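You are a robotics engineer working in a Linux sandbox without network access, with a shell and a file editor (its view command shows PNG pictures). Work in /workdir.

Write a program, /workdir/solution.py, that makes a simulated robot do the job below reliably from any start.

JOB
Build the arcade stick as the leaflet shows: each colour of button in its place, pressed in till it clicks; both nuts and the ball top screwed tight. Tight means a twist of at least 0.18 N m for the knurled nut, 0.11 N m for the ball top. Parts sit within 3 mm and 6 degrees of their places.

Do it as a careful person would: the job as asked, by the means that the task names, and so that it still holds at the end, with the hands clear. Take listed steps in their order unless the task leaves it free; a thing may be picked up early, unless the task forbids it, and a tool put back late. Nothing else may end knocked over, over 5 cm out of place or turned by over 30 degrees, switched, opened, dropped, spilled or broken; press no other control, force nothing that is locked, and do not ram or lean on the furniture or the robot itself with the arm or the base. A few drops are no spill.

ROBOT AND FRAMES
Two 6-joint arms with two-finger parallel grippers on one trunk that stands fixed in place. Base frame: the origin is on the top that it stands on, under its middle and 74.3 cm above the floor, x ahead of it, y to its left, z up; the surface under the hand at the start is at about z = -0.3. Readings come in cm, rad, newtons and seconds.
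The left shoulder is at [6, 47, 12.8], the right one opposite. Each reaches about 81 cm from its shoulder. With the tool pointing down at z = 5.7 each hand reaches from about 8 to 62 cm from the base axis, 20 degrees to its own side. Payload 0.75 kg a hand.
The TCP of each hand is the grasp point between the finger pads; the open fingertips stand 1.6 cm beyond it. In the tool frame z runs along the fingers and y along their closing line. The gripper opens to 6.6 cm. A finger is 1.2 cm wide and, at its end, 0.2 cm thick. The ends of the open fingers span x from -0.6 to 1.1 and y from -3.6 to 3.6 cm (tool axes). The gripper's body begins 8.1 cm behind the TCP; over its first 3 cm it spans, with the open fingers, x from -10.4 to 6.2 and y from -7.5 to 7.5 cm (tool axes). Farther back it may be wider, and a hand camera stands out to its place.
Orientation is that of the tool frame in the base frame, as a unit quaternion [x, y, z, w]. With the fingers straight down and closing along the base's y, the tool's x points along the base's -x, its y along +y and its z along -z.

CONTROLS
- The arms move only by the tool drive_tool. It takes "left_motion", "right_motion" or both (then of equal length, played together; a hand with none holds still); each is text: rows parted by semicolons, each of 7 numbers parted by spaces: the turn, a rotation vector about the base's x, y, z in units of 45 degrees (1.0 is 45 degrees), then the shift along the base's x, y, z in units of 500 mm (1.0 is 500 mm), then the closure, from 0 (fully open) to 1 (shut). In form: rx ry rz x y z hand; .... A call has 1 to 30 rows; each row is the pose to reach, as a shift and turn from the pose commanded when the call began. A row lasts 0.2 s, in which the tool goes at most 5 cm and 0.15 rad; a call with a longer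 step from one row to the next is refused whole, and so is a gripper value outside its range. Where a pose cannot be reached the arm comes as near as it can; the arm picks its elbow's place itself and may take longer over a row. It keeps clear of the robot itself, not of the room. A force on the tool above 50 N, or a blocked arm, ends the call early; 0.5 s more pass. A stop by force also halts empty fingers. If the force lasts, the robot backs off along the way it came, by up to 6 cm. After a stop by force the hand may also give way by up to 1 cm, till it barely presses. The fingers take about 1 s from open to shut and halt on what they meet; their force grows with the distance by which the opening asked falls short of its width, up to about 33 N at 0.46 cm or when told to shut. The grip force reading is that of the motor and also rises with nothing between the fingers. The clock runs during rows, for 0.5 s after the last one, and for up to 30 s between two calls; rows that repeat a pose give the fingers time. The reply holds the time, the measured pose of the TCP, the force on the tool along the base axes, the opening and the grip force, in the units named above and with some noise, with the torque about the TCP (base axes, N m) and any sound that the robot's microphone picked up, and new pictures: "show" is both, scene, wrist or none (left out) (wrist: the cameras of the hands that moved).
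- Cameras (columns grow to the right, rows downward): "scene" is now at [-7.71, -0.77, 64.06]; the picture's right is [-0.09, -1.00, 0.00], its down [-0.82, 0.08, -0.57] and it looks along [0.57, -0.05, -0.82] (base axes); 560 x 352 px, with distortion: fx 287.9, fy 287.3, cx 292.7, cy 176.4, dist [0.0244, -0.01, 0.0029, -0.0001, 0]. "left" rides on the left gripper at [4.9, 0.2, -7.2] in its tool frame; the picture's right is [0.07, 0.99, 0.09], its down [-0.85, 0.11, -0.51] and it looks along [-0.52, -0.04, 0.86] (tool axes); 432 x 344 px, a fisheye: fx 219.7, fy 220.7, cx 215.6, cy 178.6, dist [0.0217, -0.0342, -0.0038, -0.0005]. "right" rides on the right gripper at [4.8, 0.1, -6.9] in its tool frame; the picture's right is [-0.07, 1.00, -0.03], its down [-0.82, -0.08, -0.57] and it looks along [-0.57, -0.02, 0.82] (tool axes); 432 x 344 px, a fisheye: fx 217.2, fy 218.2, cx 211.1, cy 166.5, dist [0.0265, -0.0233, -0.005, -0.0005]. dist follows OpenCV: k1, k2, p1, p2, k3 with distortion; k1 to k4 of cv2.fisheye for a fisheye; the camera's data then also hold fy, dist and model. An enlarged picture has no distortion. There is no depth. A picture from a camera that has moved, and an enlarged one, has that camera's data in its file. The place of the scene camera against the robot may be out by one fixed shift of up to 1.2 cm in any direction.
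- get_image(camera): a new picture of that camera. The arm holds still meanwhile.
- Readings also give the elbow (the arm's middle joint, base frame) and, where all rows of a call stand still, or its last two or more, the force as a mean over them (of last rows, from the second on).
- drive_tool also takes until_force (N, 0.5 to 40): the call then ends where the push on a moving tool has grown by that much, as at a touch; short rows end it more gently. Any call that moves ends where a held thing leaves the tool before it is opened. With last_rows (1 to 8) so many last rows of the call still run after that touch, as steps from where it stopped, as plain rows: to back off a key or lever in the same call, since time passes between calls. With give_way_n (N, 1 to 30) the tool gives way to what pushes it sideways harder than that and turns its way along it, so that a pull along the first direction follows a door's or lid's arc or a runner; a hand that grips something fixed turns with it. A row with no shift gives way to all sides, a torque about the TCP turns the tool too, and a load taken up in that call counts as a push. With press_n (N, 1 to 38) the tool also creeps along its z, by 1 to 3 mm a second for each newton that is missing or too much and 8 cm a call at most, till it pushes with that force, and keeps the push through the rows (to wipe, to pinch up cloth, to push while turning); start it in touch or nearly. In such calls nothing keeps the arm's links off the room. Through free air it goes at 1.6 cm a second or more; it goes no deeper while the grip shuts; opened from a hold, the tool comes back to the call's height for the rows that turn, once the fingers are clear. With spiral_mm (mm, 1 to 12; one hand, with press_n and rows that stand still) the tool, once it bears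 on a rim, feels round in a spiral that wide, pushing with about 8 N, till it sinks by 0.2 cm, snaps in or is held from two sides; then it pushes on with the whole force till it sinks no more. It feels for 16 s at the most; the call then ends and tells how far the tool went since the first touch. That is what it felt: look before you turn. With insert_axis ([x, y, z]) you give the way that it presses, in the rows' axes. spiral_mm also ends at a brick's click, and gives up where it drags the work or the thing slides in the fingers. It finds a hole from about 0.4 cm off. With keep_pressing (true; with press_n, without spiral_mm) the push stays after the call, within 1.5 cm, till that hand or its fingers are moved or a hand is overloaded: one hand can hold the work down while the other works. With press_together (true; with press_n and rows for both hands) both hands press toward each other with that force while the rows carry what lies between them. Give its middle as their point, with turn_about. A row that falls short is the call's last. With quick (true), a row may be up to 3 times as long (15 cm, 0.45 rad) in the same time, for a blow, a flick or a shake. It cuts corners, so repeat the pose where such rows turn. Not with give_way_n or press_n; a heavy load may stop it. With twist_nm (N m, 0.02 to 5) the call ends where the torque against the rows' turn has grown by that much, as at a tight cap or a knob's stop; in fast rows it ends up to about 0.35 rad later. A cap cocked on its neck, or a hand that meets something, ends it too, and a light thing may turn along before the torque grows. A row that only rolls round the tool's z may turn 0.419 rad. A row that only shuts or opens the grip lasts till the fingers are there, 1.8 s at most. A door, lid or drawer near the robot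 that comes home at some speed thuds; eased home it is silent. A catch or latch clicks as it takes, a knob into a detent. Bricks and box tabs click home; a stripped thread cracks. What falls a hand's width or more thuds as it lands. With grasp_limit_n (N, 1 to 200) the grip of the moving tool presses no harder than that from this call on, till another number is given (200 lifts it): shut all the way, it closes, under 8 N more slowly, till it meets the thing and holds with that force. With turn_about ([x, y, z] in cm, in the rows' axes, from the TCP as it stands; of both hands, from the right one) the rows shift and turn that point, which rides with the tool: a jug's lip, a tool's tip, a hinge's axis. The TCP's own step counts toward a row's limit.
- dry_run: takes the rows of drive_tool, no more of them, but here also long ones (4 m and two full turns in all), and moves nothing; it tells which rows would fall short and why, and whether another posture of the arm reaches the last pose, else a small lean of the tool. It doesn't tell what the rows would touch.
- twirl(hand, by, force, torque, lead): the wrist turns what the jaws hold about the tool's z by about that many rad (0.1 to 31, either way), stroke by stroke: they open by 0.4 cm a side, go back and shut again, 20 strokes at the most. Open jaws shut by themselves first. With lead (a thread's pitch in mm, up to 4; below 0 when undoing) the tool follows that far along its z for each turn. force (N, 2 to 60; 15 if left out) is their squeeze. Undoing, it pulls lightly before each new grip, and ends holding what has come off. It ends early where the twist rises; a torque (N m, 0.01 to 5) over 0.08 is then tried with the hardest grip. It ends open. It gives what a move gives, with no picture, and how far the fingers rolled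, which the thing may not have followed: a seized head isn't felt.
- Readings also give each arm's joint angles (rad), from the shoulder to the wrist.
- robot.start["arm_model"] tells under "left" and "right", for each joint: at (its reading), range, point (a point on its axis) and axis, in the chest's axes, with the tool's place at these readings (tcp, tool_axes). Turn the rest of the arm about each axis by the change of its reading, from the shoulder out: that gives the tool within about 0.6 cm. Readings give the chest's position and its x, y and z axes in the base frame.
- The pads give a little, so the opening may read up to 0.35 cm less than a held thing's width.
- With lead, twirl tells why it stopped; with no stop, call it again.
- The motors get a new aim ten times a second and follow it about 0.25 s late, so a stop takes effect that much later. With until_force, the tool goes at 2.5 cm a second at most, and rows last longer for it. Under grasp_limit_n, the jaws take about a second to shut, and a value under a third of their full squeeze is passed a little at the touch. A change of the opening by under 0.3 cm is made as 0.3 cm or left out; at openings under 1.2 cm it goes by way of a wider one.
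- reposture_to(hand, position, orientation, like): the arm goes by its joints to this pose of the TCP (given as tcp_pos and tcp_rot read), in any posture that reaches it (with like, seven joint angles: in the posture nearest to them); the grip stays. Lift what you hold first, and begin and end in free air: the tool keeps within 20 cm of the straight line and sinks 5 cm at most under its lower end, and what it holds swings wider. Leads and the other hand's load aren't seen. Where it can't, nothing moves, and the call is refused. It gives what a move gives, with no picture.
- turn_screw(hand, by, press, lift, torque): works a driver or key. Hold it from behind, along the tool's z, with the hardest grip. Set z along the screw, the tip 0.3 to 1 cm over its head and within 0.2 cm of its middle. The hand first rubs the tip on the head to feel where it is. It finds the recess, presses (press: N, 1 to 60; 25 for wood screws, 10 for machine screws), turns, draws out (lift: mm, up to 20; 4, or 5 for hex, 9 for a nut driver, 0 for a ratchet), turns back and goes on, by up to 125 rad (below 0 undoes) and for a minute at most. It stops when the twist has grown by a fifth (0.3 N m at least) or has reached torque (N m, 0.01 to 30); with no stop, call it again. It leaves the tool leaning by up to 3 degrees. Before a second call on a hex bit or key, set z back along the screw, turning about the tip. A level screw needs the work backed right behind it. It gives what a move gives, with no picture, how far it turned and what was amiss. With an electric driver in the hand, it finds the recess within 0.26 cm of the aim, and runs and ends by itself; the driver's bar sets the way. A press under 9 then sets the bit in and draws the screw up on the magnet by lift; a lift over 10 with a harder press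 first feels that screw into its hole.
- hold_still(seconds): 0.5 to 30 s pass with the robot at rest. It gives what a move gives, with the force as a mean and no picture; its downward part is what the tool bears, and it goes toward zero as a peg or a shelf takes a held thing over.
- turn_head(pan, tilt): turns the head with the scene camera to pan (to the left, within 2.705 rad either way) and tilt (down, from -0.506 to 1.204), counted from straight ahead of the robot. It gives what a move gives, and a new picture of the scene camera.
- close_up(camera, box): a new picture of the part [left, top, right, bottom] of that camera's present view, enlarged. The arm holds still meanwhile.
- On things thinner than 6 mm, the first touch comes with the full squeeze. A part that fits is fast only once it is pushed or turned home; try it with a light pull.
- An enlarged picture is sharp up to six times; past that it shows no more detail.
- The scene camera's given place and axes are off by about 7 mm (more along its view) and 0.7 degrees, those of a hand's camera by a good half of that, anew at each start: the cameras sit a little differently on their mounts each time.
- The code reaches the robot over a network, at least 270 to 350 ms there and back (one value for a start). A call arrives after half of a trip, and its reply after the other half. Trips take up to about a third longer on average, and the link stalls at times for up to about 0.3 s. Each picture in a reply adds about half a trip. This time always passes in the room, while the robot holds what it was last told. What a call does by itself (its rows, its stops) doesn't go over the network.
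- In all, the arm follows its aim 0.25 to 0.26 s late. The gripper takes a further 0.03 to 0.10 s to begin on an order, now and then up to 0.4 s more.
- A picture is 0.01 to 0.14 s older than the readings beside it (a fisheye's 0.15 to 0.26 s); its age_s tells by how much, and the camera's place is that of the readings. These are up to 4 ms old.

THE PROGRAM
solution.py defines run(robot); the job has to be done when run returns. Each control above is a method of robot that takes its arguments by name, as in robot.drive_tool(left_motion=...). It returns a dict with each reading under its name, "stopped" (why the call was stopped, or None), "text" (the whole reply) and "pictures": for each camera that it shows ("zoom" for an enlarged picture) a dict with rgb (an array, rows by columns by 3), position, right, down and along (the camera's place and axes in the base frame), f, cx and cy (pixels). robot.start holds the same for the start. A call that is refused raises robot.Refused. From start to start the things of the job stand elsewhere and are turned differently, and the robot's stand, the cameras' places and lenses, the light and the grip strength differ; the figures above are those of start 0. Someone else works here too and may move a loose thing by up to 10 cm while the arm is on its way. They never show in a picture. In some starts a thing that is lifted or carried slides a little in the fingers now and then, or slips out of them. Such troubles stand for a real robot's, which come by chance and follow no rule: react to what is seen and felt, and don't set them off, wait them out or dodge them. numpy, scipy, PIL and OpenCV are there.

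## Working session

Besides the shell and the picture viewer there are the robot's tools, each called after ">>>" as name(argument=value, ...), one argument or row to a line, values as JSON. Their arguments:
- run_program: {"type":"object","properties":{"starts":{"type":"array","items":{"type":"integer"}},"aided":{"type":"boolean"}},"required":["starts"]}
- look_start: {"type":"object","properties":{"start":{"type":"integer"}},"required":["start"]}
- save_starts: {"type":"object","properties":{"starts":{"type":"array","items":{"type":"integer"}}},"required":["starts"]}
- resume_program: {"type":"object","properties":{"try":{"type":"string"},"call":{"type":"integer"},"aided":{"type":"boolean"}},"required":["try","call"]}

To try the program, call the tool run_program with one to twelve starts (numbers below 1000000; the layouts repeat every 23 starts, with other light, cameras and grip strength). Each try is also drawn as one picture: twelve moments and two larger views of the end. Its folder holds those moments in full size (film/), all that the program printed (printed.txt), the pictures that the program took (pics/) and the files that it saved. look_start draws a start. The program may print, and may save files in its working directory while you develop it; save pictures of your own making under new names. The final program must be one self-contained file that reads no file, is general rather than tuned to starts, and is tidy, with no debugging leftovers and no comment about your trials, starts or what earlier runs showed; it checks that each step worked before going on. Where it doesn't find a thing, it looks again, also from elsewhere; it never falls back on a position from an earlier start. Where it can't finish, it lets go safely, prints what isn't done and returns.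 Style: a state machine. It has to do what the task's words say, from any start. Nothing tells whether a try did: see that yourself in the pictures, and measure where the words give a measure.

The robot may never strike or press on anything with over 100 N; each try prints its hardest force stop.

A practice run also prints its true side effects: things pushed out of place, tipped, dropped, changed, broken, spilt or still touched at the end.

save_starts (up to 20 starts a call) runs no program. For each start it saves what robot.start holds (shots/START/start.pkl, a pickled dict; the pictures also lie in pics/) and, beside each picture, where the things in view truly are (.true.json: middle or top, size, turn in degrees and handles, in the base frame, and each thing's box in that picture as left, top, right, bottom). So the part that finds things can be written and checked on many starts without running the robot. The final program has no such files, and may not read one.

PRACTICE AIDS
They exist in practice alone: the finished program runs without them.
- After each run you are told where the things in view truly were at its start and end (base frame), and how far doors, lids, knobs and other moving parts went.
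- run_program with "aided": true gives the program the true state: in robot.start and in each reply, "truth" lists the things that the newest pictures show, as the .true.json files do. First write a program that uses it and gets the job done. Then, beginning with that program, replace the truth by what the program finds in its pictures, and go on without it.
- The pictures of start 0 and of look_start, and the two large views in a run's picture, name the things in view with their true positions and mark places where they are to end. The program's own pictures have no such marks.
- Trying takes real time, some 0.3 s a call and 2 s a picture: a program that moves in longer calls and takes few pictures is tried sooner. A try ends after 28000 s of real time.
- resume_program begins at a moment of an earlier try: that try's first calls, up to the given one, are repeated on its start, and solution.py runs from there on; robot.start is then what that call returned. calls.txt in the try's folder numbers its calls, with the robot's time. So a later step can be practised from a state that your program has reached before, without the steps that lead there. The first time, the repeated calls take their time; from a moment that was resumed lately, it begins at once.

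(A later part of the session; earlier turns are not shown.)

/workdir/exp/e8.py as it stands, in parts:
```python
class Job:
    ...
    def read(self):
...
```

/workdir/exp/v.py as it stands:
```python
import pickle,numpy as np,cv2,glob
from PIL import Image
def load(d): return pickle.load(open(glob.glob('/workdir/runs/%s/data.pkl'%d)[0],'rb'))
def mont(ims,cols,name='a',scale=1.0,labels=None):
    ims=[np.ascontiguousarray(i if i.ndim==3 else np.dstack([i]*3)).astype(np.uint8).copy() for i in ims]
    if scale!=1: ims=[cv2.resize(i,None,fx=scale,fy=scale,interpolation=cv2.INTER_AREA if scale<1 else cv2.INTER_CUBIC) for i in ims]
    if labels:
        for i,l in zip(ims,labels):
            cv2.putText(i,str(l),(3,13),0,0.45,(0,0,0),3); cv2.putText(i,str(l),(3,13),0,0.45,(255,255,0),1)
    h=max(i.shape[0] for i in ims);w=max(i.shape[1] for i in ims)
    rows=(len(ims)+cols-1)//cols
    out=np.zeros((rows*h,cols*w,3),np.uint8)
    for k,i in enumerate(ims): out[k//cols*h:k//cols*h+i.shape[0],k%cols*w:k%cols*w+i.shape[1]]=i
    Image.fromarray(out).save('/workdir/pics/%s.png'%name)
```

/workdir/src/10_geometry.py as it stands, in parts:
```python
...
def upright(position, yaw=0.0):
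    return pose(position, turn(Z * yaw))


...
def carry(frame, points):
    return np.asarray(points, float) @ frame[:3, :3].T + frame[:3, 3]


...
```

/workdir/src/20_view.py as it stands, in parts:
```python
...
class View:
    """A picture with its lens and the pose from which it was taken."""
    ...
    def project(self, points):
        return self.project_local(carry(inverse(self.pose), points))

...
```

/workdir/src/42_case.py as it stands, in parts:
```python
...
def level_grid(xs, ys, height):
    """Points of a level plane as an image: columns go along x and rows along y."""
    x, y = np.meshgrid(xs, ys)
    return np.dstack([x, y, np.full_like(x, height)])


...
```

>>> run_program(
  starts=[20,21,22,134,139,143,144,145,148,150,153,156],
)

```text
start 20: the program ran to its end; ended at 2443 s after 1217 calls; force stops 0; side effects: none; picture: runs/039_start20/film.png
truly, at the start (base frame, cm): arcade stick case middle [35.0, 10.5, 2.6], turned -92.0 degrees; joystick unit middle [14.0, 12.5, 3.2], turned -118.0 degrees; square gate middle [5.4, 23.6, -0.3], turned -112.0 degrees; mounting plate middle [37.8, 43.5, 1.0], turned 101.0 degrees; dust washer middle [35.3, 34.7, 0.8], turned -91.0 degrees; shaft sleeve middle [15.7, 21.3, 0.7], turned 10.0 degrees; knurled nut middle [25.6, 49.6, -0.1], turned -98.0 degrees; knurled nut middle [55.7, 45.7, -0.1], turned 87.0 degrees; ball top middle [25.5, -30.0, 0.8], turned -172.0 degrees; large arcade button middle [46.6, -15.4, 0.7], turned 129.0 degrees; large arcade button middle [34.7, -10.5, 0.7], turned -151.0 degrees; large arcade button middle [12.7, -27.4, 0.7], turned -141.0 degrees; large arcade button middle [15.3, 27.5, 0.7], turned 5.0 degrees; large arcade button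 middle [48.1, 16.8, 0.7], turned 18.0 degrees; large arcade button middle [53.3, -3.4, 0.7], turned -129.0 degrees; large arcade button middle [19.7, -16.1, 0.7], turned 74.0 degrees
truly, at the end (base frame, cm): arcade stick case middle [34.6, 10.5, 2.6], turned -93.0 degrees; joystick unit middle [34.3, 20.1, 5.0], turned -4.0 degrees; square gate middle [34.3, 20.1, 3.8], turned -4.0 degrees; mounting plate middle [34.3, 20.2, 4.5], turned 87.0 degrees; dust washer middle [34.3, 20.1, 4.9], turned -93.0 degrees; shaft sleeve middle [34.3, 20.1, 6.4], turned 29.0 degrees; knurled nut middle [29.4, 20.4, 5.4], turned 133.0 degrees; knurled nut middle [39.3, 19.8, 5.4], turned -48.0 degrees; ball top middle [34.3, 20.1, 9.5], turned 170.0 degrees; large arcade button middle [35.4, 12.2, 3.8], turned 153.0 degrees; large arcade button middle [36.3, 7.7, 3.8], turned -144.0 degrees; large arcade button middle [30.9, 12.4, 3.8], turned -146.0 degrees; large arcade button middle [35.1, -1.0, 3.8], turned -24.0 degrees; large arcade button middle [36.1, 3.4, 3.8], turned 111.0 degrees; large arcade button middle [31.8, 8.0, 3.8], turned -130.0 degrees; large arcade button middle [31.6, 3.6, 3.8], turned 49.0 degrees
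APPROACH: the white large button is not where it was
The knurled nut is screwed down with 0.38 N m.
The knurled nut is screwed down with 0.35 N m.
The ball top is screwed down with 0.53 N m.
The arcade stick is built.

start 21: the program ran to its end; ended at 2530 s after 1217 calls; force stops 0; side effects: none; picture: runs/039_start21/film.png
truly, at the start (base frame, cm): arcade stick case middle [43.4, 2.3, 3.0], turned -96.0 degrees; joystick unit middle [14.0, 11.6, 3.7], turned -77.0 degrees; square gate middle [49.2, 44.0, -0.4], turned -24.0 degrees; mounting plate middle [50.2, 34.0, 1.2], turned 74.0 degrees; dust washer middle [44.8, 25.4, 0.9], turned -110.0 degrees; shaft sleeve middle [58.0, 27.4, 0.8], turned 158.0 degrees; knurled nut middle [29.0, 40.6, 0.0], turned 138.0 degrees; knurled nut middle [39.4, 50.3, 0.0], turned 72.0 degrees; ball top middle [36.6, -26.3, 1.0], turned 95.0 degrees; large arcade button middle [34.2, -36.3, 0.8], turned -108.0 degrees; large arcade button middle [37.9, -19.7, 0.8], turned 126.0 degrees; large arcade button middle [40.2, -45.4, 0.8], turned 52.0 degrees; large arcade button middle [32.7, 46.1, 0.8], turned -55.0 degrees; large arcade button middle [17.2, -36.5, 0.8], turned -158.0 degrees; large arcade button middle [22.9, -2.4, 0.8], turned 99.0 degrees; large arcade button middle [50.4, -25.9, 0.8], turned -177.0 degrees
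truly, at the end (base frame, cm): arcade stick case middle [43.3, 2.9, 3.0], turned -96.0 degrees; joystick unit middle [43.5, 13.8, 5.6], turned -7.0 degrees; square gate middle [43.5, 13.7, 4.3], turned -6.0 degrees; mounting plate middle [43.5, 13.8, 5.1], turned 85.0 degrees; dust washer middle [43.5, 13.7, 5.5], turned -100.0 degrees; shaft sleeve middle [43.5, 13.8, 7.3], turned 160.0 degrees; knurled nut middle [49.1, 13.2, 6.1], turned 15.0 degrees; knurled nut middle [37.9, 14.3, 6.1], turned -69.0 degrees; ball top middle [43.5, 13.8, 10.8], turned 91.0 degrees; large arcade button middle [44.4, 4.8, 4.3], turned -78.0 degrees; large arcade button middle [39.7, -4.7, 4.3], turned 137.0 degrees; large arcade button middle [44.7, -5.2, 4.3], turned 94.0 degrees; large arcade button middle [40.1, 0.2, 4.3], turned -106.0 degrees; large arcade button middle [39.3, 5.3, 4.3], turned -28.0 degrees; large arcade button middle [43.4, -10.1, 4.3], turned 73.0 degrees; large arcade button middle [45.2, -0.3, 4.3], turned -153.0 degrees
The knurled nut is screwed down with 0.58 N m.
The knurled nut is screwed down with 0.40 N m.
The ball top is screwed down with 0.56 N m.
The arcade stick is built.

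start 22: the program ran to its end; ended at 2399 s after 1197 calls; force stops 0; side effects: none; picture: runs/039_start22/film.png
truly, at the start (base frame, cm): arcade stick case middle [29.1, -8.5, 3.1], turned -4.0 degrees; joystick unit middle [53.3, 30.0, 3.7], turned -60.0 degrees; square gate middle [32.3, 35.9, 0.1], turned 4.0 degrees; mounting plate middle [39.5, 21.7, 1.5], turned -85.0 degrees; dust washer middle [36.4, 13.3, 1.2], turned -85.0 degrees; shaft sleeve middle [52.4, 16.8, 1.1], turned -68.0 degrees; knurled nut middle [24.8, 11.3, 0.4], turned 159.0 degrees; knurled nut middle [21.0, 18.4, 0.4], turned 72.0 degrees; ball top middle [57.5, 11.1, 1.3], turned -81.0 degrees; large arcade button middle [41.1, -36.0, 1.1], turned -18.0 degrees; large arcade button middle [33.0, -25.8, 1.1], turned 77.0 degrees; large arcade button middle [49.4, -48.5, 1.1], turned -27.0 degrees; large arcade button middle [27.9, -38.6, 1.1], turned 6.0 degrees; large arcade button middle [17.7, -25.6, 1.1], turned -7.0 degrees; large arcade button middle [40.4, -41.8, 1.1], turned 165.0 degrees; large arcade button middle [50.7, -24.9, 1.1], turned 112.0 degrees
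truly, at the end (base frame, cm): arcade stick case middle [29.2, -8.8, 3.1], turned -4.0 degrees; square gate middle [19.4, -9.0, 4.3], turned -96.0 degrees; mounting plate middle [19.5, -9.0, 5.0], turned 176.0 degrees; dust washer middle [19.4, -8.9, 5.3], turned -113.0 degrees; shaft sleeve middle [19.4, -8.9, 6.9], turned -113.0 degrees; knurled nut middle [19.1, -14.0, 5.9], turned 106.0 degrees; knurled nut middle [19.8, -4.0, 5.9], turned 6.0 degrees; ball top middle [19.4, -9.0, 10.1], turned -162.0 degrees; large arcade button middle [40.6, -13.0, 4.3], turned 96.0 degrees; large arcade button middle [36.2, -11.9, 4.3], turned 68.0 degrees; large arcade button middle [36.5, -7.4, 4.3], turned 116.0 degrees; large arcade button middle [40.9, -8.4, 4.3], turned -12.0 degrees; large arcade button middle [27.2, -12.5, 4.3], turned -6.0 degrees; large arcade button middle [31.7, -11.6, 4.3], turned 167.0 degrees; large arcade button middle [32.0, -7.1, 4.3], turned 119.0 degrees; large arcade button middle [27.5, -8.0, 4.3], turned -138.0 degrees
The knurled nut is screwed down with 0.43 N m.
INSERT: the knurled nut catches on its way in
The knurled nut is screwed down with 0.36 N m.
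INSERT: the shaft sleeve catches on its way in
The ball top is screwed down with 0.99 N m.
The arcade stick is built.

start 134: the program ran to its end; ended at 2968 s after 1500 calls; force stops 0; side effects: none; picture: runs/039_start134/film.png
truly, at the start (base frame, cm): arcade stick case middle [41.9, 14.0, 2.8], turned -92.0 degrees; joystick unit middle [22.8, 54.6, 3.4], turned -176.0 degrees; square gate middle [20.0, 31.9, -0.2], turned -176.0 degrees; mounting plate middle [45.7, 46.3, 1.2], turned 76.0 degrees; dust washer middle [42.5, 38.1, 0.9], turned 84.0 degrees; shaft sleeve middle [28.4, 39.8, 0.9], turned 118.0 degrees; knurled nut middle [20.3, 46.9, 0.1], turned 73.0 degrees; knurled nut middle [40.8, 59.3, 0.1], turned -18.0 degrees; ball top middle [40.3, -10.0, 1.0], turned -38.0 degrees; large arcade button middle [22.7, -7.3, 0.9], turned 70.0 degrees; large arcade button middle [26.5, 12.6, 0.9], turned 37.0 degrees; large arcade button middle [13.2, -10.0, 0.9], turned -48.0 degrees; large arcade button middle [41.8, -20.4, 0.9], turned 40.0 degrees; large arcade button middle [23.4, -24.6, 0.9], turned 10.0 degrees; large arcade button middle [57.8, -22.3, 0.9], turned 129.0 degrees; large arcade button middle [2.1, -16.2, 0.9], turned -35.0 degrees
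truly, at the end (base frame, cm): arcade stick case middle [41.4, 13.2, 2.8], turned -100.0 degrees; joystick unit middle [42.2, 22.8, 5.2], turned 169.0 degrees; square gate middle [42.2, 22.8, 4.0], turned -101.0 degrees; mounting plate middle [42.3, 22.8, 4.7], turned 80.0 degrees; dust washer middle [42.2, 22.8, 5.1], turned 60.0 degrees; shaft sleeve middle [42.2, 22.8, 6.7], turned 96.0 degrees; knurled nut middle [37.3, 23.7, 5.6], turned -111.0 degrees; knurled nut middle [47.2, 22.0, 5.6], turned 151.0 degrees; ball top middle [42.2, 22.8, 9.8], turned 175.0 degrees; large arcade button middle [36.1, 2.3, 4.0], turned 32.0 degrees; large arcade button middle [42.8, 10.2, 4.0], turned 24.0 degrees; large arcade button middle [42.1, 5.8, 4.0], turned -66.0 degrees; large arcade button middle [38.4, 11.0, 4.0], turned 78.0 degrees; large arcade button middle [38.0, 15.5, 4.0], turned 56.0 degrees; large arcade button middle [40.6, 1.6, 4.0], turned 137.0 degrees; large arcade button middle [37.6, 6.6, 4.0], turned -84.0 degrees
INSERT: the large button catches on its way in
INSERT: the large button catches on its way in
INSERT: the large button catches on its way in
INSERT: the large button catches on its way in
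INSERT: the large button catches on its way in
APPROACH: the white large button is not where it was
INSERT: the knurled nut does not meet its thread
INSERT: the knurled nut catches on its way in
The knurled nut is screwed down with 0.40 N m.
The knurled nut is screwed down with 0.43 N m.
INSERT: the shaft sleeve catches on its way in
INSERT: the ball top catches on its way in
INSERT: the ball top catches on its way in
INSERT: the ball top catches on its way in
INSERT: the ball top catches on its way in
INSERT: the ball top does not meet its thread
The ball top is screwed down with 0.60 N m.
The arcade stick is built.

start 139: the program ran to its end; ended at 2418 s after 1198 calls; force stops 0; side effects: none; picture: runs/039_start139/film.png
truly, at the start (base frame, cm): arcade stick case middle [31.3, -13.5, 3.0], turned -98.0 degrees; joystick unit middle [13.2, 3.6, 3.7], turned -176.0 degrees; square gate middle [22.9, 10.3, -0.3], turned 6.0 degrees; mounting plate middle [36.3, 18.1, 1.3], turned -85.0 degrees; dust washer middle [31.0, 9.6, 0.9], turned -98.0 degrees; shaft sleeve middle [13.5, 9.2, 0.9], turned 171.0 degrees; knurled nut middle [19.5, 31.9, 0.0], turned -145.0 degrees; knurled nut middle [29.7, 27.2, 0.0], turned 168.0 degrees; ball top middle [25.3, -54.4, 1.0], turned 137.0 degrees; large arcade button middle [14.0, -23.3, 0.9], turned -19.0 degrees; large arcade button middle [24.6, -36.4, 0.9], turned -28.0 degrees; large arcade button middle [45.2, -43.0, 0.9], turned -130.0 degrees; large arcade button middle [13.3, -36.6, 0.9], turned 176.0 degrees; large arcade button middle [43.5, -29.2, 0.9], turned 13.0 degrees; large arcade button middle [21.0, -46.6, 0.9], turned 137.0 degrees; large arcade button middle [34.9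, -49.5, 0.9], turned -76.0 degrees
truly, at the end (base frame, cm): arcade stick case middle [31.2, -13.5, 3.0], turned -97.0 degrees; square gate middle [31.7, -2.8, 4.4], turned -8.0 degrees; mounting plate middle [31.8, -2.9, 5.1], turned -97.0 degrees; dust washer middle [31.7, -2.8, 5.5], turned -76.0 degrees; shaft sleeve middle [31.7, -2.8, 7.3], turned 146.0 degrees; knurled nut middle [26.2, -2.1, 6.1], turned -119.0 degrees; knurled nut middle [37.3, -3.5, 6.1], turned -154.0 degrees; ball top middle [31.7, -2.8, 10.8], turned -85.0 degrees; large arcade button middle [25.9, -25.8, 4.3], turned -43.0 degrees; large arcade button middle [27.4, -21.0, 4.3], turned -28.0 degrees; large arcade button middle [32.3, -21.7, 4.3], turned -92.0 degrees; large arcade button middle [28.0, -16.1, 4.3], turned -93.0 degrees; large arcade button middle [27.3, -11.1, 4.3], turned 47.0 degrees; large arcade button middle [30.9, -26.4, 4.3], turned 175.0 degrees; large arcade button middle [33.0, -16.8, 4.3], turned -22.0 degrees; large arcade button middle [32.3, -11.7, 4.3], turned 8.0 degrees
APPROACH: the knurled nut is not where it was
The knurled nut is screwed down with 0.44 N m.
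The knurled nut is screwed down with 0.41 N m.
The ball top is screwed down with 1.18 N m.
The arcade stick is built.

start 143: the program ran to its end; ended at 2435 s after 1251 calls; force stops 0; side effects: none; picture: runs/039_start143/film.png
truly, at the start (base frame, cm): arcade stick case middle [35.7, -10.7, 3.0], turned -84.0 degrees; joystick unit middle [19.1, -10.8, 3.7], turned -17.0 degrees; square gate middle [21.1, 13.1, 0.0], turned 145.0 degrees; mounting plate middle [40.5, 22.8, 1.4], turned -81.0 degrees; dust washer middle [37.9, 14.2, 1.1], turned -81.0 degrees; shaft sleeve middle [47.0, 9.3, 1.1], turned 176.0 degrees; knurled nut middle [26.8, 25.4, 0.3], turned 109.0 degrees; knurled nut middle [29.5, 20.0, 0.3], turned -17.0 degrees; ball top middle [12.6, 10.8, 1.2], turned 36.0 degrees; large arcade button middle [29.9, -33.9, 1.1], turned 9.0 degrees; large arcade button middle [46.5, -46.7, 1.1], turned -155.0 degrees; large arcade button middle [49.0, -34.2, 1.1], turned 47.0 degrees; large arcade button middle [57.1, -47.6, 1.1], turned 60.0 degrees; large arcade button middle [50.0, -17.2, 1.1], turned 83.0 degrees; large arcade button middle [49.1, -1.0, 1.1], turned -172.0 degrees; large arcade button middle [22.5, -42.6, 1.1], turned 68.0 degrees
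truly, at the end (base frame, cm): arcade stick case middle [36.5, -11.4, 3.0], turned -85.0 degrees; joystick unit middle [34.9, -1.8, 5.4], turned 4.0 degrees; square gate middle [34.9, -1.8, 4.3], turned 94.0 degrees; mounting plate middle [34.8, -1.9, 4.9], turned -85.0 degrees; dust washer middle [34.9, -1.8, 5.3], turned -116.0 degrees; shaft sleeve middle [34.9, -1.9, 6.9], turned 160.0 degrees; knurled nut middle [29.9, -2.2, 5.9], turned 119.0 degrees; knurled nut middle [40.0, -1.4, 5.9], turned 10.0 degrees; ball top middle [34.9, -1.8, 10.1], turned 52.0 degrees; large arcade button middle [37.2, -9.6, 4.2], turned 31.0 degrees; large arcade button middle [38.7, -14.0, 4.2], turned -86.0 degrees; large arcade button middle [39.1, -18.5, 4.2], turned 92.0 degrees; large arcade button middle [38.7, -23.0, 4.2], turned 122.0 degrees; large arcade button middle [32.6, -10.0, 4.2], turned 104.0 degrees; large arcade button middle [34.2, -14.4, 4.2], turned -57.0 degrees; large arcade button middle [34.5, -18.9, 4.2], turned 77.0 degrees
APPROACH: the blue small button is not where it was
SCREW: a move was stopped: stopped in row 4 (right hand): the held thing left the tool; the commanded pose is now the measured one
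The knurled nut is screwed down with 0.36 N m.
The knurled nut is screwed down with 0.42 N m.
The ball top is screwed down with 0.49 N m.
The arcade stick is built.

start 144: the program ran to its end; ended at 2518 s after 1269 calls; force stops 0; side effects: none; picture: runs/039_start144/film.png
truly, at the start (base frame, cm): arcade stick case middle [30.5, -1.2, 2.9], turned -85.0 degrees; joystick unit middle [7.8, 29.6, 3.5], turned 154.0 degrees; square gate middle [18.1, 25.7, -0.2], turned 9.0 degrees; mounting plate middle [34.7, 28.8, 1.3], turned -103.0 degrees; dust washer middle [30.9, 20.9, 1.0], turned 110.0 degrees; shaft sleeve middle [11.2, 15.5, 0.9], turned -84.0 degrees; knurled nut middle [15.9, 37.9, 0.1], turned -149.0 degrees; knurled nut middle [5.1, 16.0, 0.1], turned 65.0 degrees; ball top middle [19.5, -33.7, 1.0], turned -126.0 degrees; large arcade button middle [45.2, -25.2, 0.9], turned -119.0 degrees; large arcade button middle [12.1, -15.5, 0.9], turned -65.0 degrees; large arcade button middle [30.4, -37.9, 0.9], turned -75.0 degrees; large arcade button middle [32.1, -25.7, 0.9], turned -58.0 degrees; large arcade button middle [16.2, -24.4, 0.9], turned 26.0 degrees; large arcade button middle [46.7, -14.6, 0.9], turned 133.0 degrees; large arcade button middle [39.6, -45.2, 0.9], turned 164.0 degrees
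truly, at the end (base frame, cm): arcade stick case middle [30.4, -1.1, 2.9], turned -85.0 degrees; square gate middle [28.8, 8.7, 4.1], turned 4.0 degrees; mounting plate middle [28.8, 8.7, 4.8], turned -85.0 degrees; dust washer middle [28.8, 8.8, 5.2], turned 115.0 degrees; shaft sleeve middle [28.8, 8.8, 6.9], turned -61.0 degrees; knurled nut middle [23.6, 8.3, 5.8], turned 35.0 degrees; knurled nut middle [34.0, 9.2, 5.8], turned -67.0 degrees; ball top middle [28.8, 8.8, 10.1], turned -170.0 degrees; large arcade button middle [31.1, 0.7, 4.1], turned -86.0 degrees; large arcade button middle [32.6, -3.7, 4.1], turned -64.0 degrees; large arcade button middle [26.4, 0.3, 4.1], turned -73.0 degrees; large arcade button middle [32.6, -13.0, 4.1], turned -43.0 degrees; large arcade button middle [33.0, -8.3, 4.1], turned 16.0 degrees; large arcade button middle [28.0, -4.1, 4.1], turned -111.0 degrees; large arcade button middle [28.3, -8.7, 4.1], turned -161.0 degrees; large arcade button middle [27.9, -13.4, 4.1], turned 74.0 degrees
APPROACH: the orange small button is not where it was
APPROACH: the yellow large button is not where it was
APPROACH: the red large button is not where it was
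The knurled nut is screwed down with 0.40 N m.
The knurled nut is screwed down with 0.43 N m.
APPROACH: the ball top is not where it was
The ball top is screwed down with 1.06 N m.
The arcade stick is built.

start 145: the program ran to its end; ended at 2890 s after 1335 calls; force stops 0; side effects: none; picture: runs/039_start145/film.png
truly, at the start (base frame, cm): arcade stick case middle [33.0, -10.7, 3.3], turned -100.0 degrees; joystick unit middle [18.3, 21.7, 4.0], turned -156.0 degrees; square gate middle [44.1, 38.1, -0.1], turned 36.0 degrees; mounting plate middle [43.5, 23.1, 1.5], turned 67.0 degrees; dust washer middle [35.7, 16.4, 1.2], turned 52.0 degrees; shaft sleeve middle [27.4, 17.1, 1.1], turned -87.0 degrees; knurled nut middle [16.6, 0.8, 0.3], turned 5.0 degrees; knurled nut middle [7.7, 34.7, 0.3], turned 143.0 degrees; ball top middle [48.7, -5.1, 1.3], turned -49.0 degrees; large arcade button middle [16.0, -56.6, 1.1], turned -171.0 degrees; large arcade button middle [20.1, -35.6, 1.1], turned -14.0 degrees; large arcade button middle [28.6, -46.2, 1.1], turned 56.0 degrees; large arcade button middle [13.7, -28.5, 1.1], turned -86.0 degrees; large arcade button middle [37.5, -46.9, 1.1], turned -84.0 degrees; large arcade button middle [11.8, -8.9, 1.1], turned 60.0 degrees; large arcade button middle [8.9, 7.6, 1.1], turned 82.0 degrees
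truly, at the end (base frame, cm): arcade stick case middle [32.5, -10.6, 3.3], turned -100.0 degrees; joystick unit middle [33.6, 0.1, 5.9], turned 169.0 degrees; square gate middle [33.6, 0.2, 4.6], turned -11.0 degrees; mounting plate middle [33.5, 0.1, 5.4], turned 80.0 degrees; dust washer middle [33.6, 0.2, 5.8], turned 62.0 degrees; shaft sleeve middle [33.6, 0.1, 7.6], turned -92.0 degrees; knurled nut middle [39.1, -0.8, 6.4], turned 24.0 degrees; knurled nut middle [28.1, 1.1, 6.4], turned 112.0 degrees; ball top middle [33.6, 0.1, 11.1], turned -4.0 degrees; large arcade button middle [26.6, -22.6, 4.6], turned -100.0 degrees; large arcade button middle [34.1, -13.9, 4.6], turned 20.0 degrees; large arcade button middle [28.8, -7.9, 4.6], turned 91.0 degrees; large arcade button middle [31.6, -23.5, 4.6], turned -118.0 degrees; large arcade button middle [33.3, -18.8, 4.6], turned -36.0 degrees; large arcade button middle [29.2, -13.0, 4.6], turned 124.0 degrees; large arcade button middle [28.3, -17.9, 4.6], turned 45.0 degrees
APPROACH: the white large button is not where it was
The knurled nut is screwed down with 0.38 N m.
The knurled nut is screwed down with 0.44 N m.
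The ball top is screwed down with 0.77 N m.
The arcade stick is built.

start 148: the program ran to its end; ended at 2175 s after 1116 calls; force stops 0; side effects: none; picture: runs/039_start148/film.png
truly, at the start (base frame, cm): arcade stick case middle [40.0, -9.1, 3.4], turned -85.0 degrees; joystick unit middle [19.1, -2.3, 4.1], turned -85.0 degrees; square gate middle [8.9, 28.7, 0.1], turned -97.0 degrees; mounting plate middle [44.1, 24.5, 1.6], turned -85.0 degrees; dust washer middle [40.0, 15.2, 1.3], turned -87.0 degrees; shaft sleeve middle [24.1, -0.5, 1.2], turned 77.0 degrees; knurled nut middle [30.9, 23.2, 0.4], turned 44.0 degrees; knurled nut middle [42.2, 33.4, 0.4], turned 25.0 degrees; ball top middle [37.6, -35.3, 1.4], turned -35.0 degrees; large arcade button middle [10.3, -24.8, 1.2], turned -127.0 degrees; large arcade button middle [47.8, 33.4, 1.2], turned 96.0 degrees; large arcade button middle [33.4, -48.8, 1.2], turned -93.0 degrees; large arcade button middle [44.3, -32.2, 1.2], turned 142.0 degrees; large arcade button middle [22.3, -17.2, 1.2], turned 113.0 degrees; large arcade button middle [26.3, -55.5, 1.2], turned -92.0 degrees; large arcade button middle [17.9, -26.3, 1.2], turned -64.0 degrees
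truly, at the end (base frame, cm): arcade stick case middle [39.5, -8.8, 3.4], turned -84.0 degrees; joystick unit middle [37.6, 1.8, 6.0], turned -176.0 degrees; square gate middle [37.6, 1.8, 4.7], turned 95.0 degrees; mounting plate middle [37.5, 1.9, 5.5], turned -84.0 degrees; dust washer middle [37.6, 1.8, 5.9], turned -73.0 degrees; shaft sleeve middle [37.5, 1.8, 7.7], turned 86.0 degrees; knurled nut middle [43.2, 2.4, 6.5], turned 94.0 degrees; knurled nut middle [32.0, 1.3, 6.5], turned 41.0 degrees; ball top middle [37.6, 1.8, 11.2], turned 68.0 degrees; large arcade button middle [40.2, -6.8, 4.7], turned -158.0 degrees; large arcade button middle [37.4, -17.0, 4.7], turned -7.0 degrees; large arcade button middle [42.5, -16.5, 4.7], turned -29.0 degrees; large arcade button middle [42.1, -21.6, 4.7], turned 175.0 degrees; large arcade button middle [35.1, -7.3, 4.7], turned 106.0 degrees; large arcade button middle [36.9, -12.1, 4.7], turned -112.0 degrees; large arcade button middle [42.0, -11.6, 4.7], turned -56.0 degrees
APPROACH: the square gate is not where it was
The knurled nut is screwed down with 0.45 N m.
The knurled nut is screwed down with 0.41 N m.
The ball top is screwed down with 0.76 N m.
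The arcade stick is built.

start 150: the program ran to its end; ended at 2358 s after 1219 calls; force stops 0; side effects: none; picture: runs/039_start150/film.png
truly, at the start (base frame, cm): arcade stick case middle [34.3, 8.6, 3.2], turned -77.0 degrees; joystick unit middle [7.0, 20.1, 3.8], turned -104.0 degrees; square gate middle [48.7, 25.1, 0.2], turned -168.0 degrees; mounting plate middle [33.2, 38.4, 1.6], turned -82.0 degrees; dust washer middle [30.5, 29.9, 1.3], turned -82.0 degrees; shaft sleeve middle [58.0, 34.8, 1.2], turned -105.0 degrees; knurled nut middle [36.5, 48.0, 0.5], turned -38.0 degrees; knurled nut middle [16.9, 31.8, 0.5], turned -170.0 degrees; ball top middle [31.1, 54.4, 1.4], turned -33.0 degrees; large arcade button middle [55.1, -14.8, 1.2], turned -17.0 degrees; large arcade button middle [31.1, -28.1, 1.2], turned -129.0 degrees; large arcade button middle [46.4, -27.9, 1.2], turned -83.0 degrees; large arcade button middle [28.6, -14.8, 1.2], turned 76.0 degrees; large arcade button middle [51.3, -5.5, 1.2], turned 16.0 degrees; large arcade button middle [22.0, -33.6, 1.2], turned -161.0 degrees; large arcade button middle [48.5, -18.1, 1.2], turned 68.0 degrees
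truly, at the end (base frame, cm): arcade stick case middle [34.1, 8.8, 3.2], turned -77.0 degrees; joystick unit middle [31.2, 18.0, 5.5], turned -78.0 degrees; square gate middle [31.2, 18.0, 4.4], turned 102.0 degrees; mounting plate middle [31.2, 18.1, 5.0], turned -77.0 degrees; dust washer middle [31.2, 18.0, 5.4], turned -71.0 degrees; shaft sleeve middle [31.2, 17.9, 7.0], turned -68.0 degrees; knurled nut middle [36.1, 19.1, 5.9], turned -35.0 degrees; knurled nut middle [26.3, 16.9, 5.9], turned -157.0 degrees; ball top middle [31.2, 18.0, 10.1], turned -40.0 degrees; large arcade button middle [33.4, -3.2, 4.3], turned 9.0 degrees; large arcade button middle [33.2, 1.2, 4.3], turned -109.0 degrees; large arcade button middle [37.6, 2.3, 4.3], turned -52.0 degrees; large arcade button middle [37.8, -2.2, 4.3], turned 77.0 degrees; large arcade button middle [30.1, 9.6, 4.3], turned -1.0 degrees; large arcade button middle [32.2, 5.6, 4.3], turned -137.0 degrees; large arcade button middle [36.6, 6.6, 4.3], turned 116.0 degrees
The knurled nut is screwed down with 0.40 N m.
The knurled nut is screwed down with 0.41 N m.
The ball top is screwed down with 0.41 N m.
The arcade stick is built.

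start 153: the program ran to its end; ended at 2321 s after 1174 calls; force stops 0; side effects: none; picture: runs/039_start153/film.png
truly, at the start (base frame, cm): arcade stick case middle [32.8, -12.1, 3.4], turned -88.0 degrees; joystick unit middle [26.8, 39.2, 4.0], turned 109.0 degrees; square gate middle [8.2, 11.6, 0.2], turned -177.0 degrees; mounting plate middle [29.5, 22.8, 1.7], turned -91.0 degrees; dust washer middle [25.3, 14.6, 1.4], turned -91.0 degrees; shaft sleeve middle [44.4, 17.9, 1.3], turned -86.0 degrees; knurled nut middle [13.4, 31.9, 0.5], turned -5.0 degrees; knurled nut middle [44.5, 13.0, 0.5], turned 101.0 degrees; ball top middle [45.8, 37.3, 1.5], turned 139.0 degrees; large arcade button middle [8.6, -10.3, 1.3], turned 56.0 degrees; large arcade button middle [24.5, -51.2, 1.3], turned -122.0 degrees; large arcade button middle [42.3, -41.2, 1.3], turned 48.0 degrees; large arcade button middle [26.0, -42.5, 1.3], turned 154.0 degrees; large arcade button middle [17.5, -33.2, 1.3], turned -112.0 degrees; large arcade button middle [12.2, -17.9, 1.3], turned -70.0 degrees; large arcade button middle [32.9, -38.8, 1.3], turned -30.0 degrees
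truly, at the end (base frame, cm): arcade stick case middle [32.6, -12.4, 3.4], turned -89.0 degrees; joystick unit middle [31.6, -2.4, 5.8], turned 90.0 degrees; square gate middle [31.6, -2.3, 4.6], turned -179.0 degrees; mounting plate middle [31.6, -2.5, 5.3], turned -89.0 degrees; dust washer middle [31.5, -2.4, 5.7], turned -75.0 degrees; shaft sleeve middle [31.5, -2.4, 7.4], turned -111.0 degrees; knurled nut middle [26.4, -2.5, 6.3], turned 70.0 degrees; knurled nut middle [36.8, -2.2, 6.3], turned -126.0 degrees; ball top middle [31.6, -2.4, 10.6], turned -152.0 degrees; large arcade button middle [33.4, -10.5, 4.6], turned 24.0 degrees; large arcade button middle [30.1, -19.8, 4.6], turned -37.0 degrees; large arcade button middle [28.6, -10.7, 4.6], turned 97.0 degrees; large arcade button middle [30.0, -15.2, 4.6], turned -143.0 degrees; large arcade button middle [34.8, -19.7, 4.6], turned -96.0 degrees; large arcade button middle [34.1, -24.4, 4.6], turned -110.0 degrees; large arcade button middle [34.7, -15.1, 4.6], turned 44.0 degrees
APPROACH: the yellow large button is not where it was
APPROACH: the yellow large button is not where it was
APPROACH: the red large button is not where it was
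APPROACH: the white large button is not where it was
APPROACH: the joystick unit is not where it was
The knurled nut is screwed down with 0.39 N m.
The knurled nut is screwed down with 0.46 N m.
The ball top is screwed down with 0.57 N m.
The arcade stick is built.

start 156: the program ran to its end; ended at 2376 s after 1245 calls; force stops 0; side effects: none; picture: runs/039_start156/film.png
truly, at the start (base frame, cm): arcade stick case middle [37.0, 3.7, 3.2], turned -77.0 degrees; joystick unit middle [18.3, 4.5, 3.8], turned -5.0 degrees; square gate middle [14.6, 30.0, 0.3], turned -177.0 degrees; mounting plate middle [35.2, 36.7, 1.7], turned -95.0 degrees; dust washer middle [30.8, 29.3, 1.4], turned -95.0 degrees; shaft sleeve middle [50.0, 46.8, 1.3], turned 40.0 degrees; knurled nut middle [19.4, 17.1, 0.6], turned -121.0 degrees; knurled nut middle [31.4, 46.3, 0.6], turned 137.0 degrees; ball top middle [49.2, 28.6, 1.5], turned 84.0 degrees; large arcade button middle [59.7, -27.5, 1.3], turned 81.0 degrees; large arcade button middle [65.8, -22.1, 1.3], turned -20.0 degrees; large arcade button middle [61.7, -14.9, 1.3], turned 118.0 degrees; large arcade button middle [32.9, -39.5, 1.3], turned 79.0 degrees; large arcade button middle [9.7, -32.2, 1.3], turned -157.0 degrees; large arcade button middle [8.2, -9.4, 1.3], turned -71.0 degrees; large arcade button middle [53.8, -14.3, 1.3], turned 90.0 degrees
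truly, at the end (base frame, cm): arcade stick case middle [36.5, 3.8, 3.2], turned -77.0 degrees; joystick unit middle [33.7, 12.8, 5.5], turned 11.0 degrees; square gate middle [33.8, 12.8, 4.4], turned -168.0 degrees; mounting plate middle [33.8, 12.8, 5.0], turned -77.0 degrees; dust washer middle [33.7, 12.7, 5.4], turned -48.0 degrees; shaft sleeve middle [33.7, 12.7, 6.9], turned -15.0 degrees; knurled nut middle [38.4, 13.9, 5.9], turned -72.0 degrees; knurled nut middle [28.9, 11.7, 5.9], turned 111.0 degrees; ball top middle [33.7, 12.8, 10.0], turned 99.0 degrees; large arcade button middle [36.8, 5.6, 4.3], turned 126.0 degrees; large arcade button middle [35.6, -3.5, 4.3], turned 12.0 degrees; large arcade button middle [32.6, 4.7, 4.3], turned 127.0 degrees; large arcade button middle [40.1, -6.9, 4.3], turned 135.0 degrees; large arcade button middle [39.8, -2.5, 4.3], turned -149.0 degrees; large arcade button middle [34.6, 0.7, 4.3], turned -44.0 degrees; large arcade button middle [38.9, 1.7, 4.3], turned 133.0 degrees
INSERT: a move was stopped: stopped in row 11 (left hand): the held thing left the tool; the commanded pose is now the measured one
The knurled nut is screwed down with 0.38 N m.
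The knurled nut is screwed down with 0.41 N m.
APPROACH: the dust washer is not where it was
The ball top is screwed down with 0.68 N m.
The arcade stick is built.
```

```bash
cd /workdir; ls runs/039_start20 runs/039_start20/film; ls runs/039_start20/pics | head -14; python3 -c "
from PIL import Image; import glob
for f in sorted(glob.glob('runs/039_start20/film/*.png'))[-3:]+['runs/039_start20/film.png']: print(f, Image.open(f).size)"; head -12 runs/039_start20/calls.txt | cut -c1-150
```

```text
runs/039_start20:
calls.txt
film
film.png
pics
printed.txt
solution.py

runs/039_start20/film:
00_0s.png
01_52s.png
02_127s.png
03_197s.png
04_394s.png
05_607s.png
06_838s.png
07_1033s.png
08_1412s.png
09_1743s.png
10_2258s.png
11_2443s.png
000_left.json
000_left.png
000_right.json
000_right.png
000_scene.json
000_scene.png
004_scene.json
004_scene.png
005_zoom.json
005_zoom.png
006_scene.json
006_scene.png
007_zoom.json
007_zoom.png
runs/039_start20/film/09_1743s.png (640, 400)
runs/039_start20/film/10_2258s.png (640, 400)
runs/039_start20/film/11_2443s.png (640, 400)
runs/039_start20/film.png (1280, 1000)
1 4.7 s drive_tool
2 10.7 s drive_tool
3 12.1 s turn_head
4 14.9 s close_up
5 16.7 s turn_head
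6 17.2 s close_up
7 17.6 s close_up
8 21.4 s drive_tool
9 21.7 s close_up
10 25.4 s drive_tool
11 25.7 s close_up
12 29.5 s drive_tool
```

View /workdir/runs/039_start20/film.png

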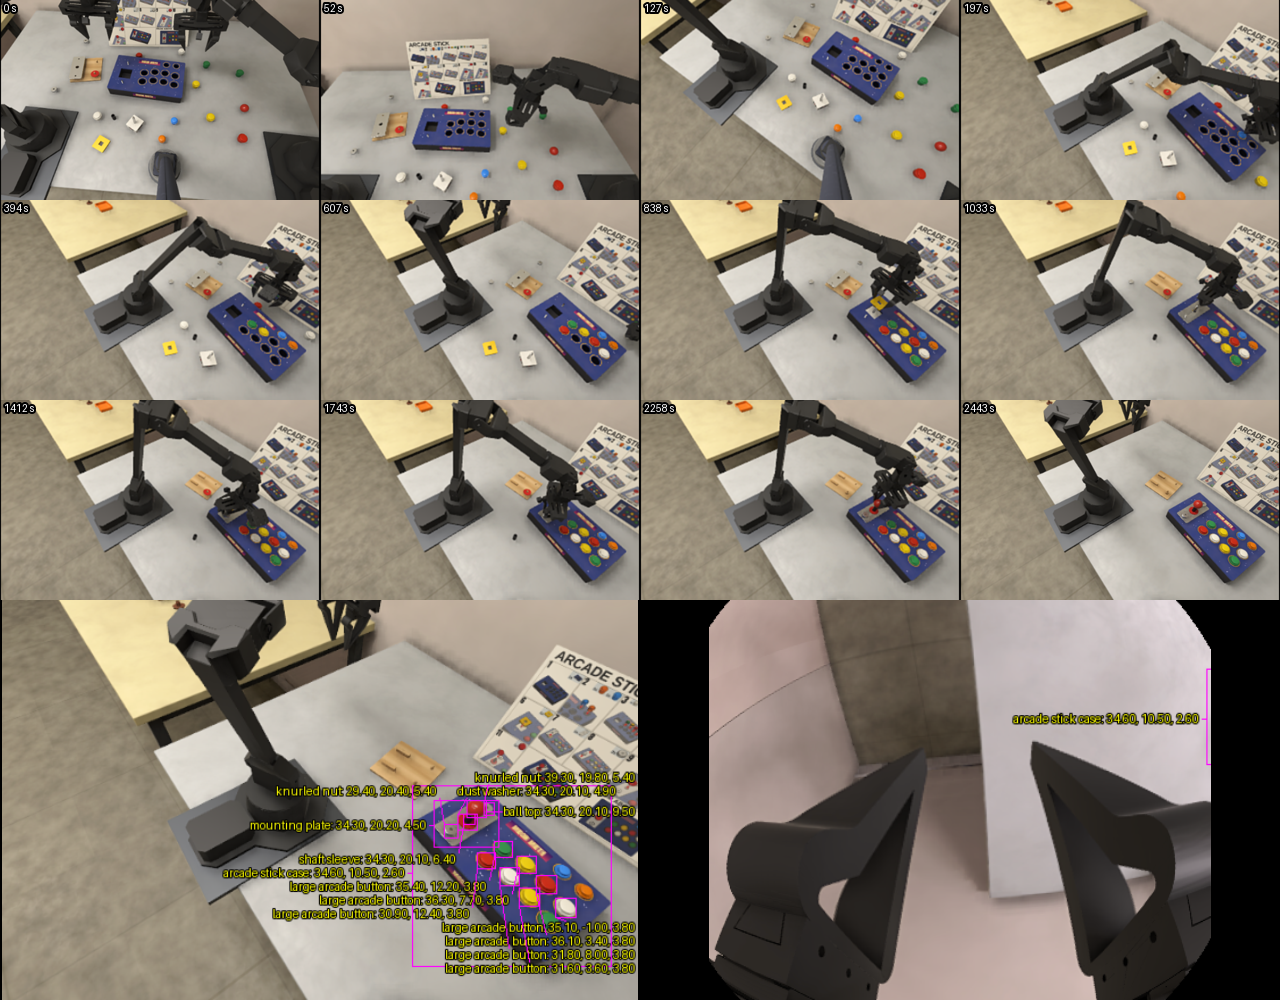

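```bash
cd /workdir/exp; cat > g84.py <<'EOF'
from lib import *
import json
END={20:(34.6,10.5,2.6,-93),21:(43.3,2.9,3.0,-96),22:(29.2,-8.8,3.1,-4),134:(41.4,13.2,2.8,-100),139:(31.2,-13.5,3,-97),143:(36.5,-11.4,3,-85),144:(30.4,-1.1,2.9,-85),145:(32.5,-10.6,3.3,-100),148:(39.5,-8.8,3.4,-84),150:(34.1,8.8,3.2,-77),153:(32.6,-12.4,3.4,-89),156:(36.5,3.8,3.2,-77)}
ims=[]
num=lambda f:int(f.split('/')[-1].split('_')[0])
for s,(x,y,z,a) in END.items():
    d='/workdir/runs/039_start%d'%s
    calls=[l.split()[-1] for l in open(d+'/calls.txt')]
    first=[i for i,c in enumerate(calls) if c=='turn_head'][1]; n=next(i for i in range(first,99) if calls[i]=='drive_tool'); n=max(i for i in range(first,n) if calls[i]=='turn_head')+2
    leaf=np.array(Image.open(d+'/pics/%03d_zoom.png'%n).convert('RGB')); leaf=cv2.resize(leaf,(300,210),interpolation=cv2.INTER_AREA)
    f=sorted(glob.glob(d+'/pics/*_scene.json'),key=num)[-1]; p=json.load(open(f))
    film=np.array(Image.open(sorted(glob.glob(d+'/film/*.png'))[-1]).convert('RGB'))
    p['rgb']=cv2.resize(film,(560,352),interpolation=cv2.INTER_AREA); v=View(p)
    g=carry(upright((x,y,z+1.8),math.radians(a)),level_grid(np.linspace(-22,22,320),np.linspace(14.5,-14.5,210),0))
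    px=(v.project(g)*[640/560,400/352]).astype('f4'); top=cv2.remap(film,px[...,0],px[...,1],cv2.INTER_CUBIC)
    im=np.hstack([leaf,top]); cv2.putText(im,str(s),(4,20),0,.7,(255,0,0),2); ims.append(im)
mont(ims,2,'a')
EOF
python3 g84.py
```

```text
Traceback (most recent call last):
  File "/workdir/exp/g84.py", line 10, in <module>
    leaf=np.array(Image.open(d+'/pics/%03d_zoom.png'%n).convert('RGB')); leaf=cv2.resize(leaf,(300,210),interpolation=cv2.INTER_AREA)
                  ~~~~~~~~~~^^^^^^^^^^^^^^^^^^^^^^^^^^^
FileNotFoundError: [Errno 2] No such file or directory: '/workdir/runs/039_start20/pics/006_zoom.png'
```

View /workdir/pics/a.png

```text
The path /workdir/pics/a.png does not exist. Please provide a valid path.
```

```bash
cd /workdir/exp; sed -i "s/=='turn_head')+2/=='turn_head')+3/" g84.py; python3 g84.py
```

```text
Traceback (most recent call last):
  File "/workdir/exp/g84.py", line 10, in <module>
    leaf=np.array(Image.open(d+'/pics/%03d_zoom.png'%n).convert('RGB')); leaf=cv2.resize(leaf,(300,210),interpolation=cv2.INTER_AREA)
                  ~~~~~~~~~~^^^^^^^^^^^^^^^^^^^^^^^^^^^
FileNotFoundError: [Errno 2] No such file or directory: '/workdir/runs/039_start156/pics/007_zoom.png'
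```

View /workdir/pics/a.png

```text
The path /workdir/pics/a.png does not exist. Please provide a valid path.
```

```bash
cd /workdir/exp; ls ../runs/039_start156/pics/*.png | head -9 | xargs -n1 basename | tr '\n' ' '; python3 - <<'EOF'
s=open('g84.py').read()
s=s.replace("Image.open(d+'/pics/%03d_zoom.png'%n)","Image.open(sorted(glob.glob(d+'/pics/*_zoom.png'),key=num)[1])")
open('g84.py','w').write(s)
EOF
python3 g84.py
```

```text
000_left.png 000_right.png 000_scene.png 005_scene.png 006_zoom.png 007_scene.png 008_zoom.png 009_zoom.png 011_zoom.png 
```

View /workdir/pics/a.png

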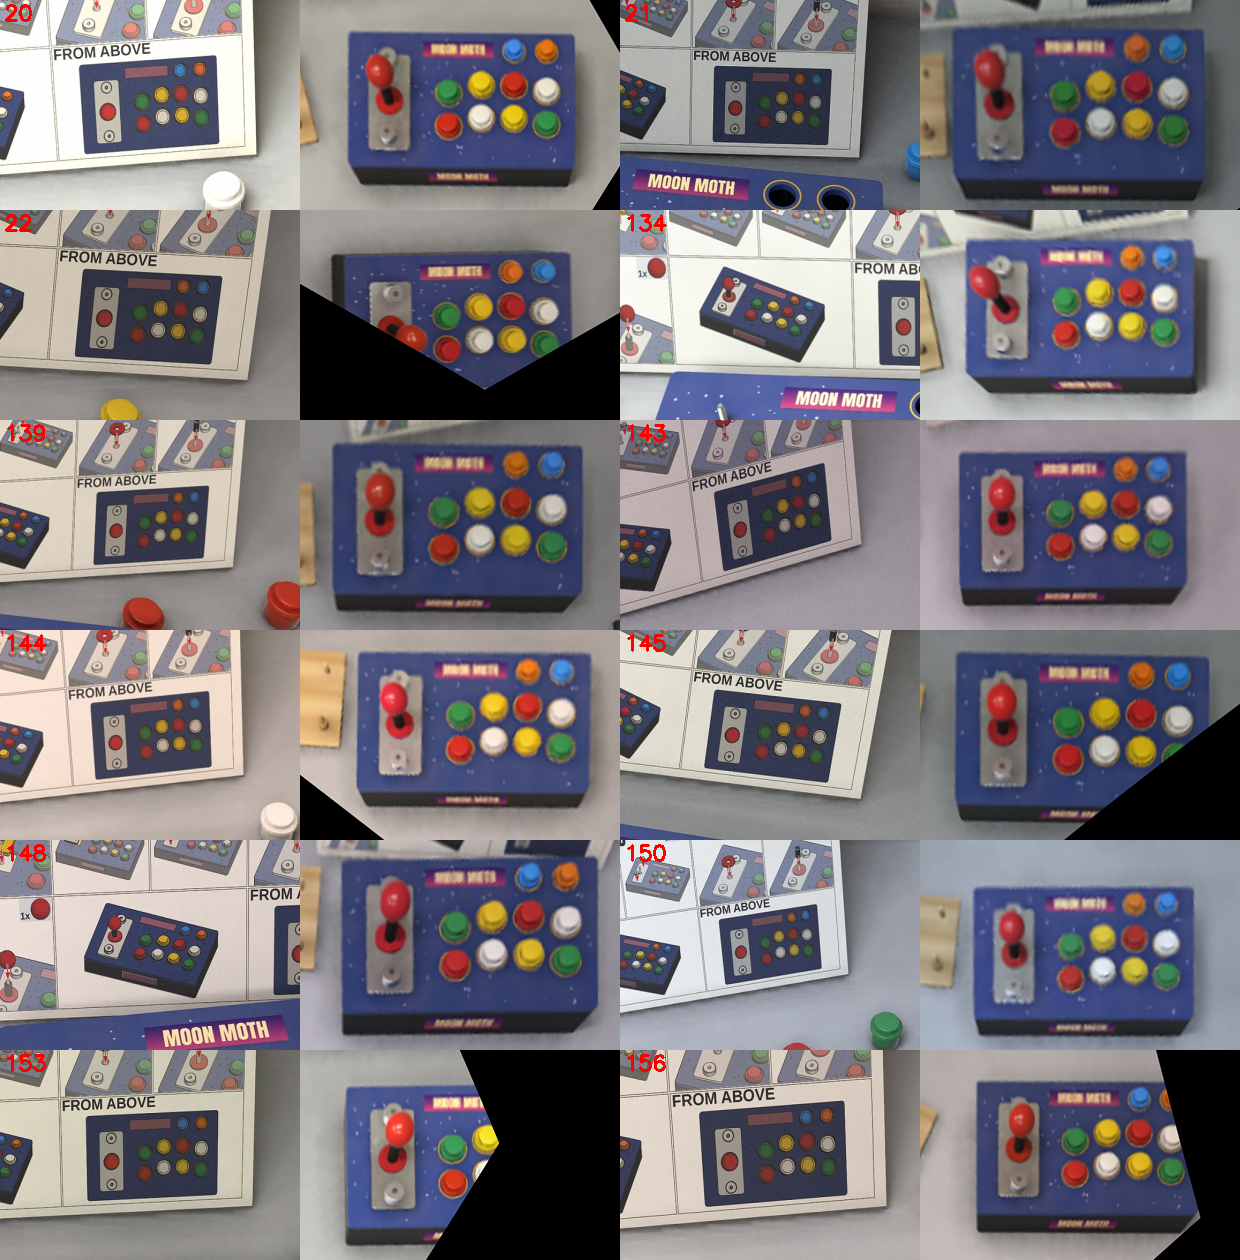

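```bash
cd /workdir; cat runs/039_start156/printed.txt | cut -c1-100 | head -3; grep -v "drive_tool$\|close_up$\|turn_head$\|dry_run$" runs/039_start156/calls.txt runs/039_start143/calls.txt runs/039_start134/calls.txt | cut -c1-200| head; for s in 134 156 153; do echo $s; ls runs/039_start$s/pics/*_zoom.json | python3 -c "
import sys,json
F=sorted(sys.stdin.read().split(),key=lambda f:int(f.split('/')[-1].split('_')[0]))
print(' '.join(f.split('/')[-1].split('_')[0] for f in F if json.load(open(f))['position'][2]<45 and int(f.split('/')[-1].split('_')[0])>70))"; done
```

```text
INSERT: a move was stopped: stopped in row 11 (left hand): the held thing left the tool; the command
The knurled nut is screwed down with 0.38 N m.
The knurled nut is screwed down with 0.41 N m.
134
103 109 112 116 123 134 139 142 144 158 169 174 177 179 192 203 210 212 216 231 240 246 248 252 269 271 285 287 305 307 321 323 352 357 359 364 377 387 395 400 402 404 415 423 428 441 446 448 452 464 475 481 483 487 497 508 516 518 520 532 541 548 550 552 563 576 581 583 587 599 601 606 608 615 621 623 628 630 634 645 662 668 670 674 689 691 722 725 752 914 923 928 930 932 956 1120 1128 1135 1137 1139 1161 1164 1169 1171 1173 1189 1191 1211 1213 1219 1222 1224 1246 1248 1269 1272 1294 1296 1317 1319 1343 1349 1351 1355 1383 1562
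156
103 109 112 114 125 137 143 145 150 165 176 182 185 188 202 213 222 224 229 238 258 263 265 268 282 292 301 303 305 318 328 336 338 340 355 371 378 380 392 403 413 415 417 433 444 449 451 454 466 477 482 484 486 497 500 505 507 510 518 520 526 537 547 550 553 565 567 573 575 579 608 779 790 795 797 799 825 1001 1012 1016 1022 1024 1026 1046 1049 1054 1056 1058 1076 1078 1086 1088 1090 1116 1305
153
107 112 115 117 133 144 150 152 154 167 179 186 188 190 203 214 218 222 228 230 232 245 257 262 267 269 271 284 294 298 303 306 309 321 331 336 339 341 354 365 370 372 375 387 399 404 406 408 422 431 437 439 441 454 466 470 475 478 482 498 500 508 510 513 521 523 529 531 535 548 553 561 563 565 602 764 778 783 785 787 814 959 973 978 980 983 999 1001 1006 1008 1010 1027 1029 1038 1040 1043 1069 1228
```

```bash
cd /workdir/exp; cat > g85.py <<'EOF'
from lib import *
ims=[]
for arg in sys.argv[1:]:
    s,ns=arg.split(':')
    for n in ns.split(','):
        im=cv2.resize(np.array(Image.open('/workdir/runs/039_start%s/pics/%03d_zoom.png'%(s,int(n))).convert('RGB')),(250,250),interpolation=cv2.INTER_AREA)
        cv2.putText(im,s+':'+n,(4,16),0,.5,(255,255,0),1); ims.append(im)
mont(ims,5,'a')
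EOF
python3 g85.py 153:510,513,498 156:371,497,500,505,507,510,518,520,547,550,553,565 134:231,240,246,252,271,323,352,357,364,377 134:1213,1224,1272,1319,1355
```

```text
(no output)
```

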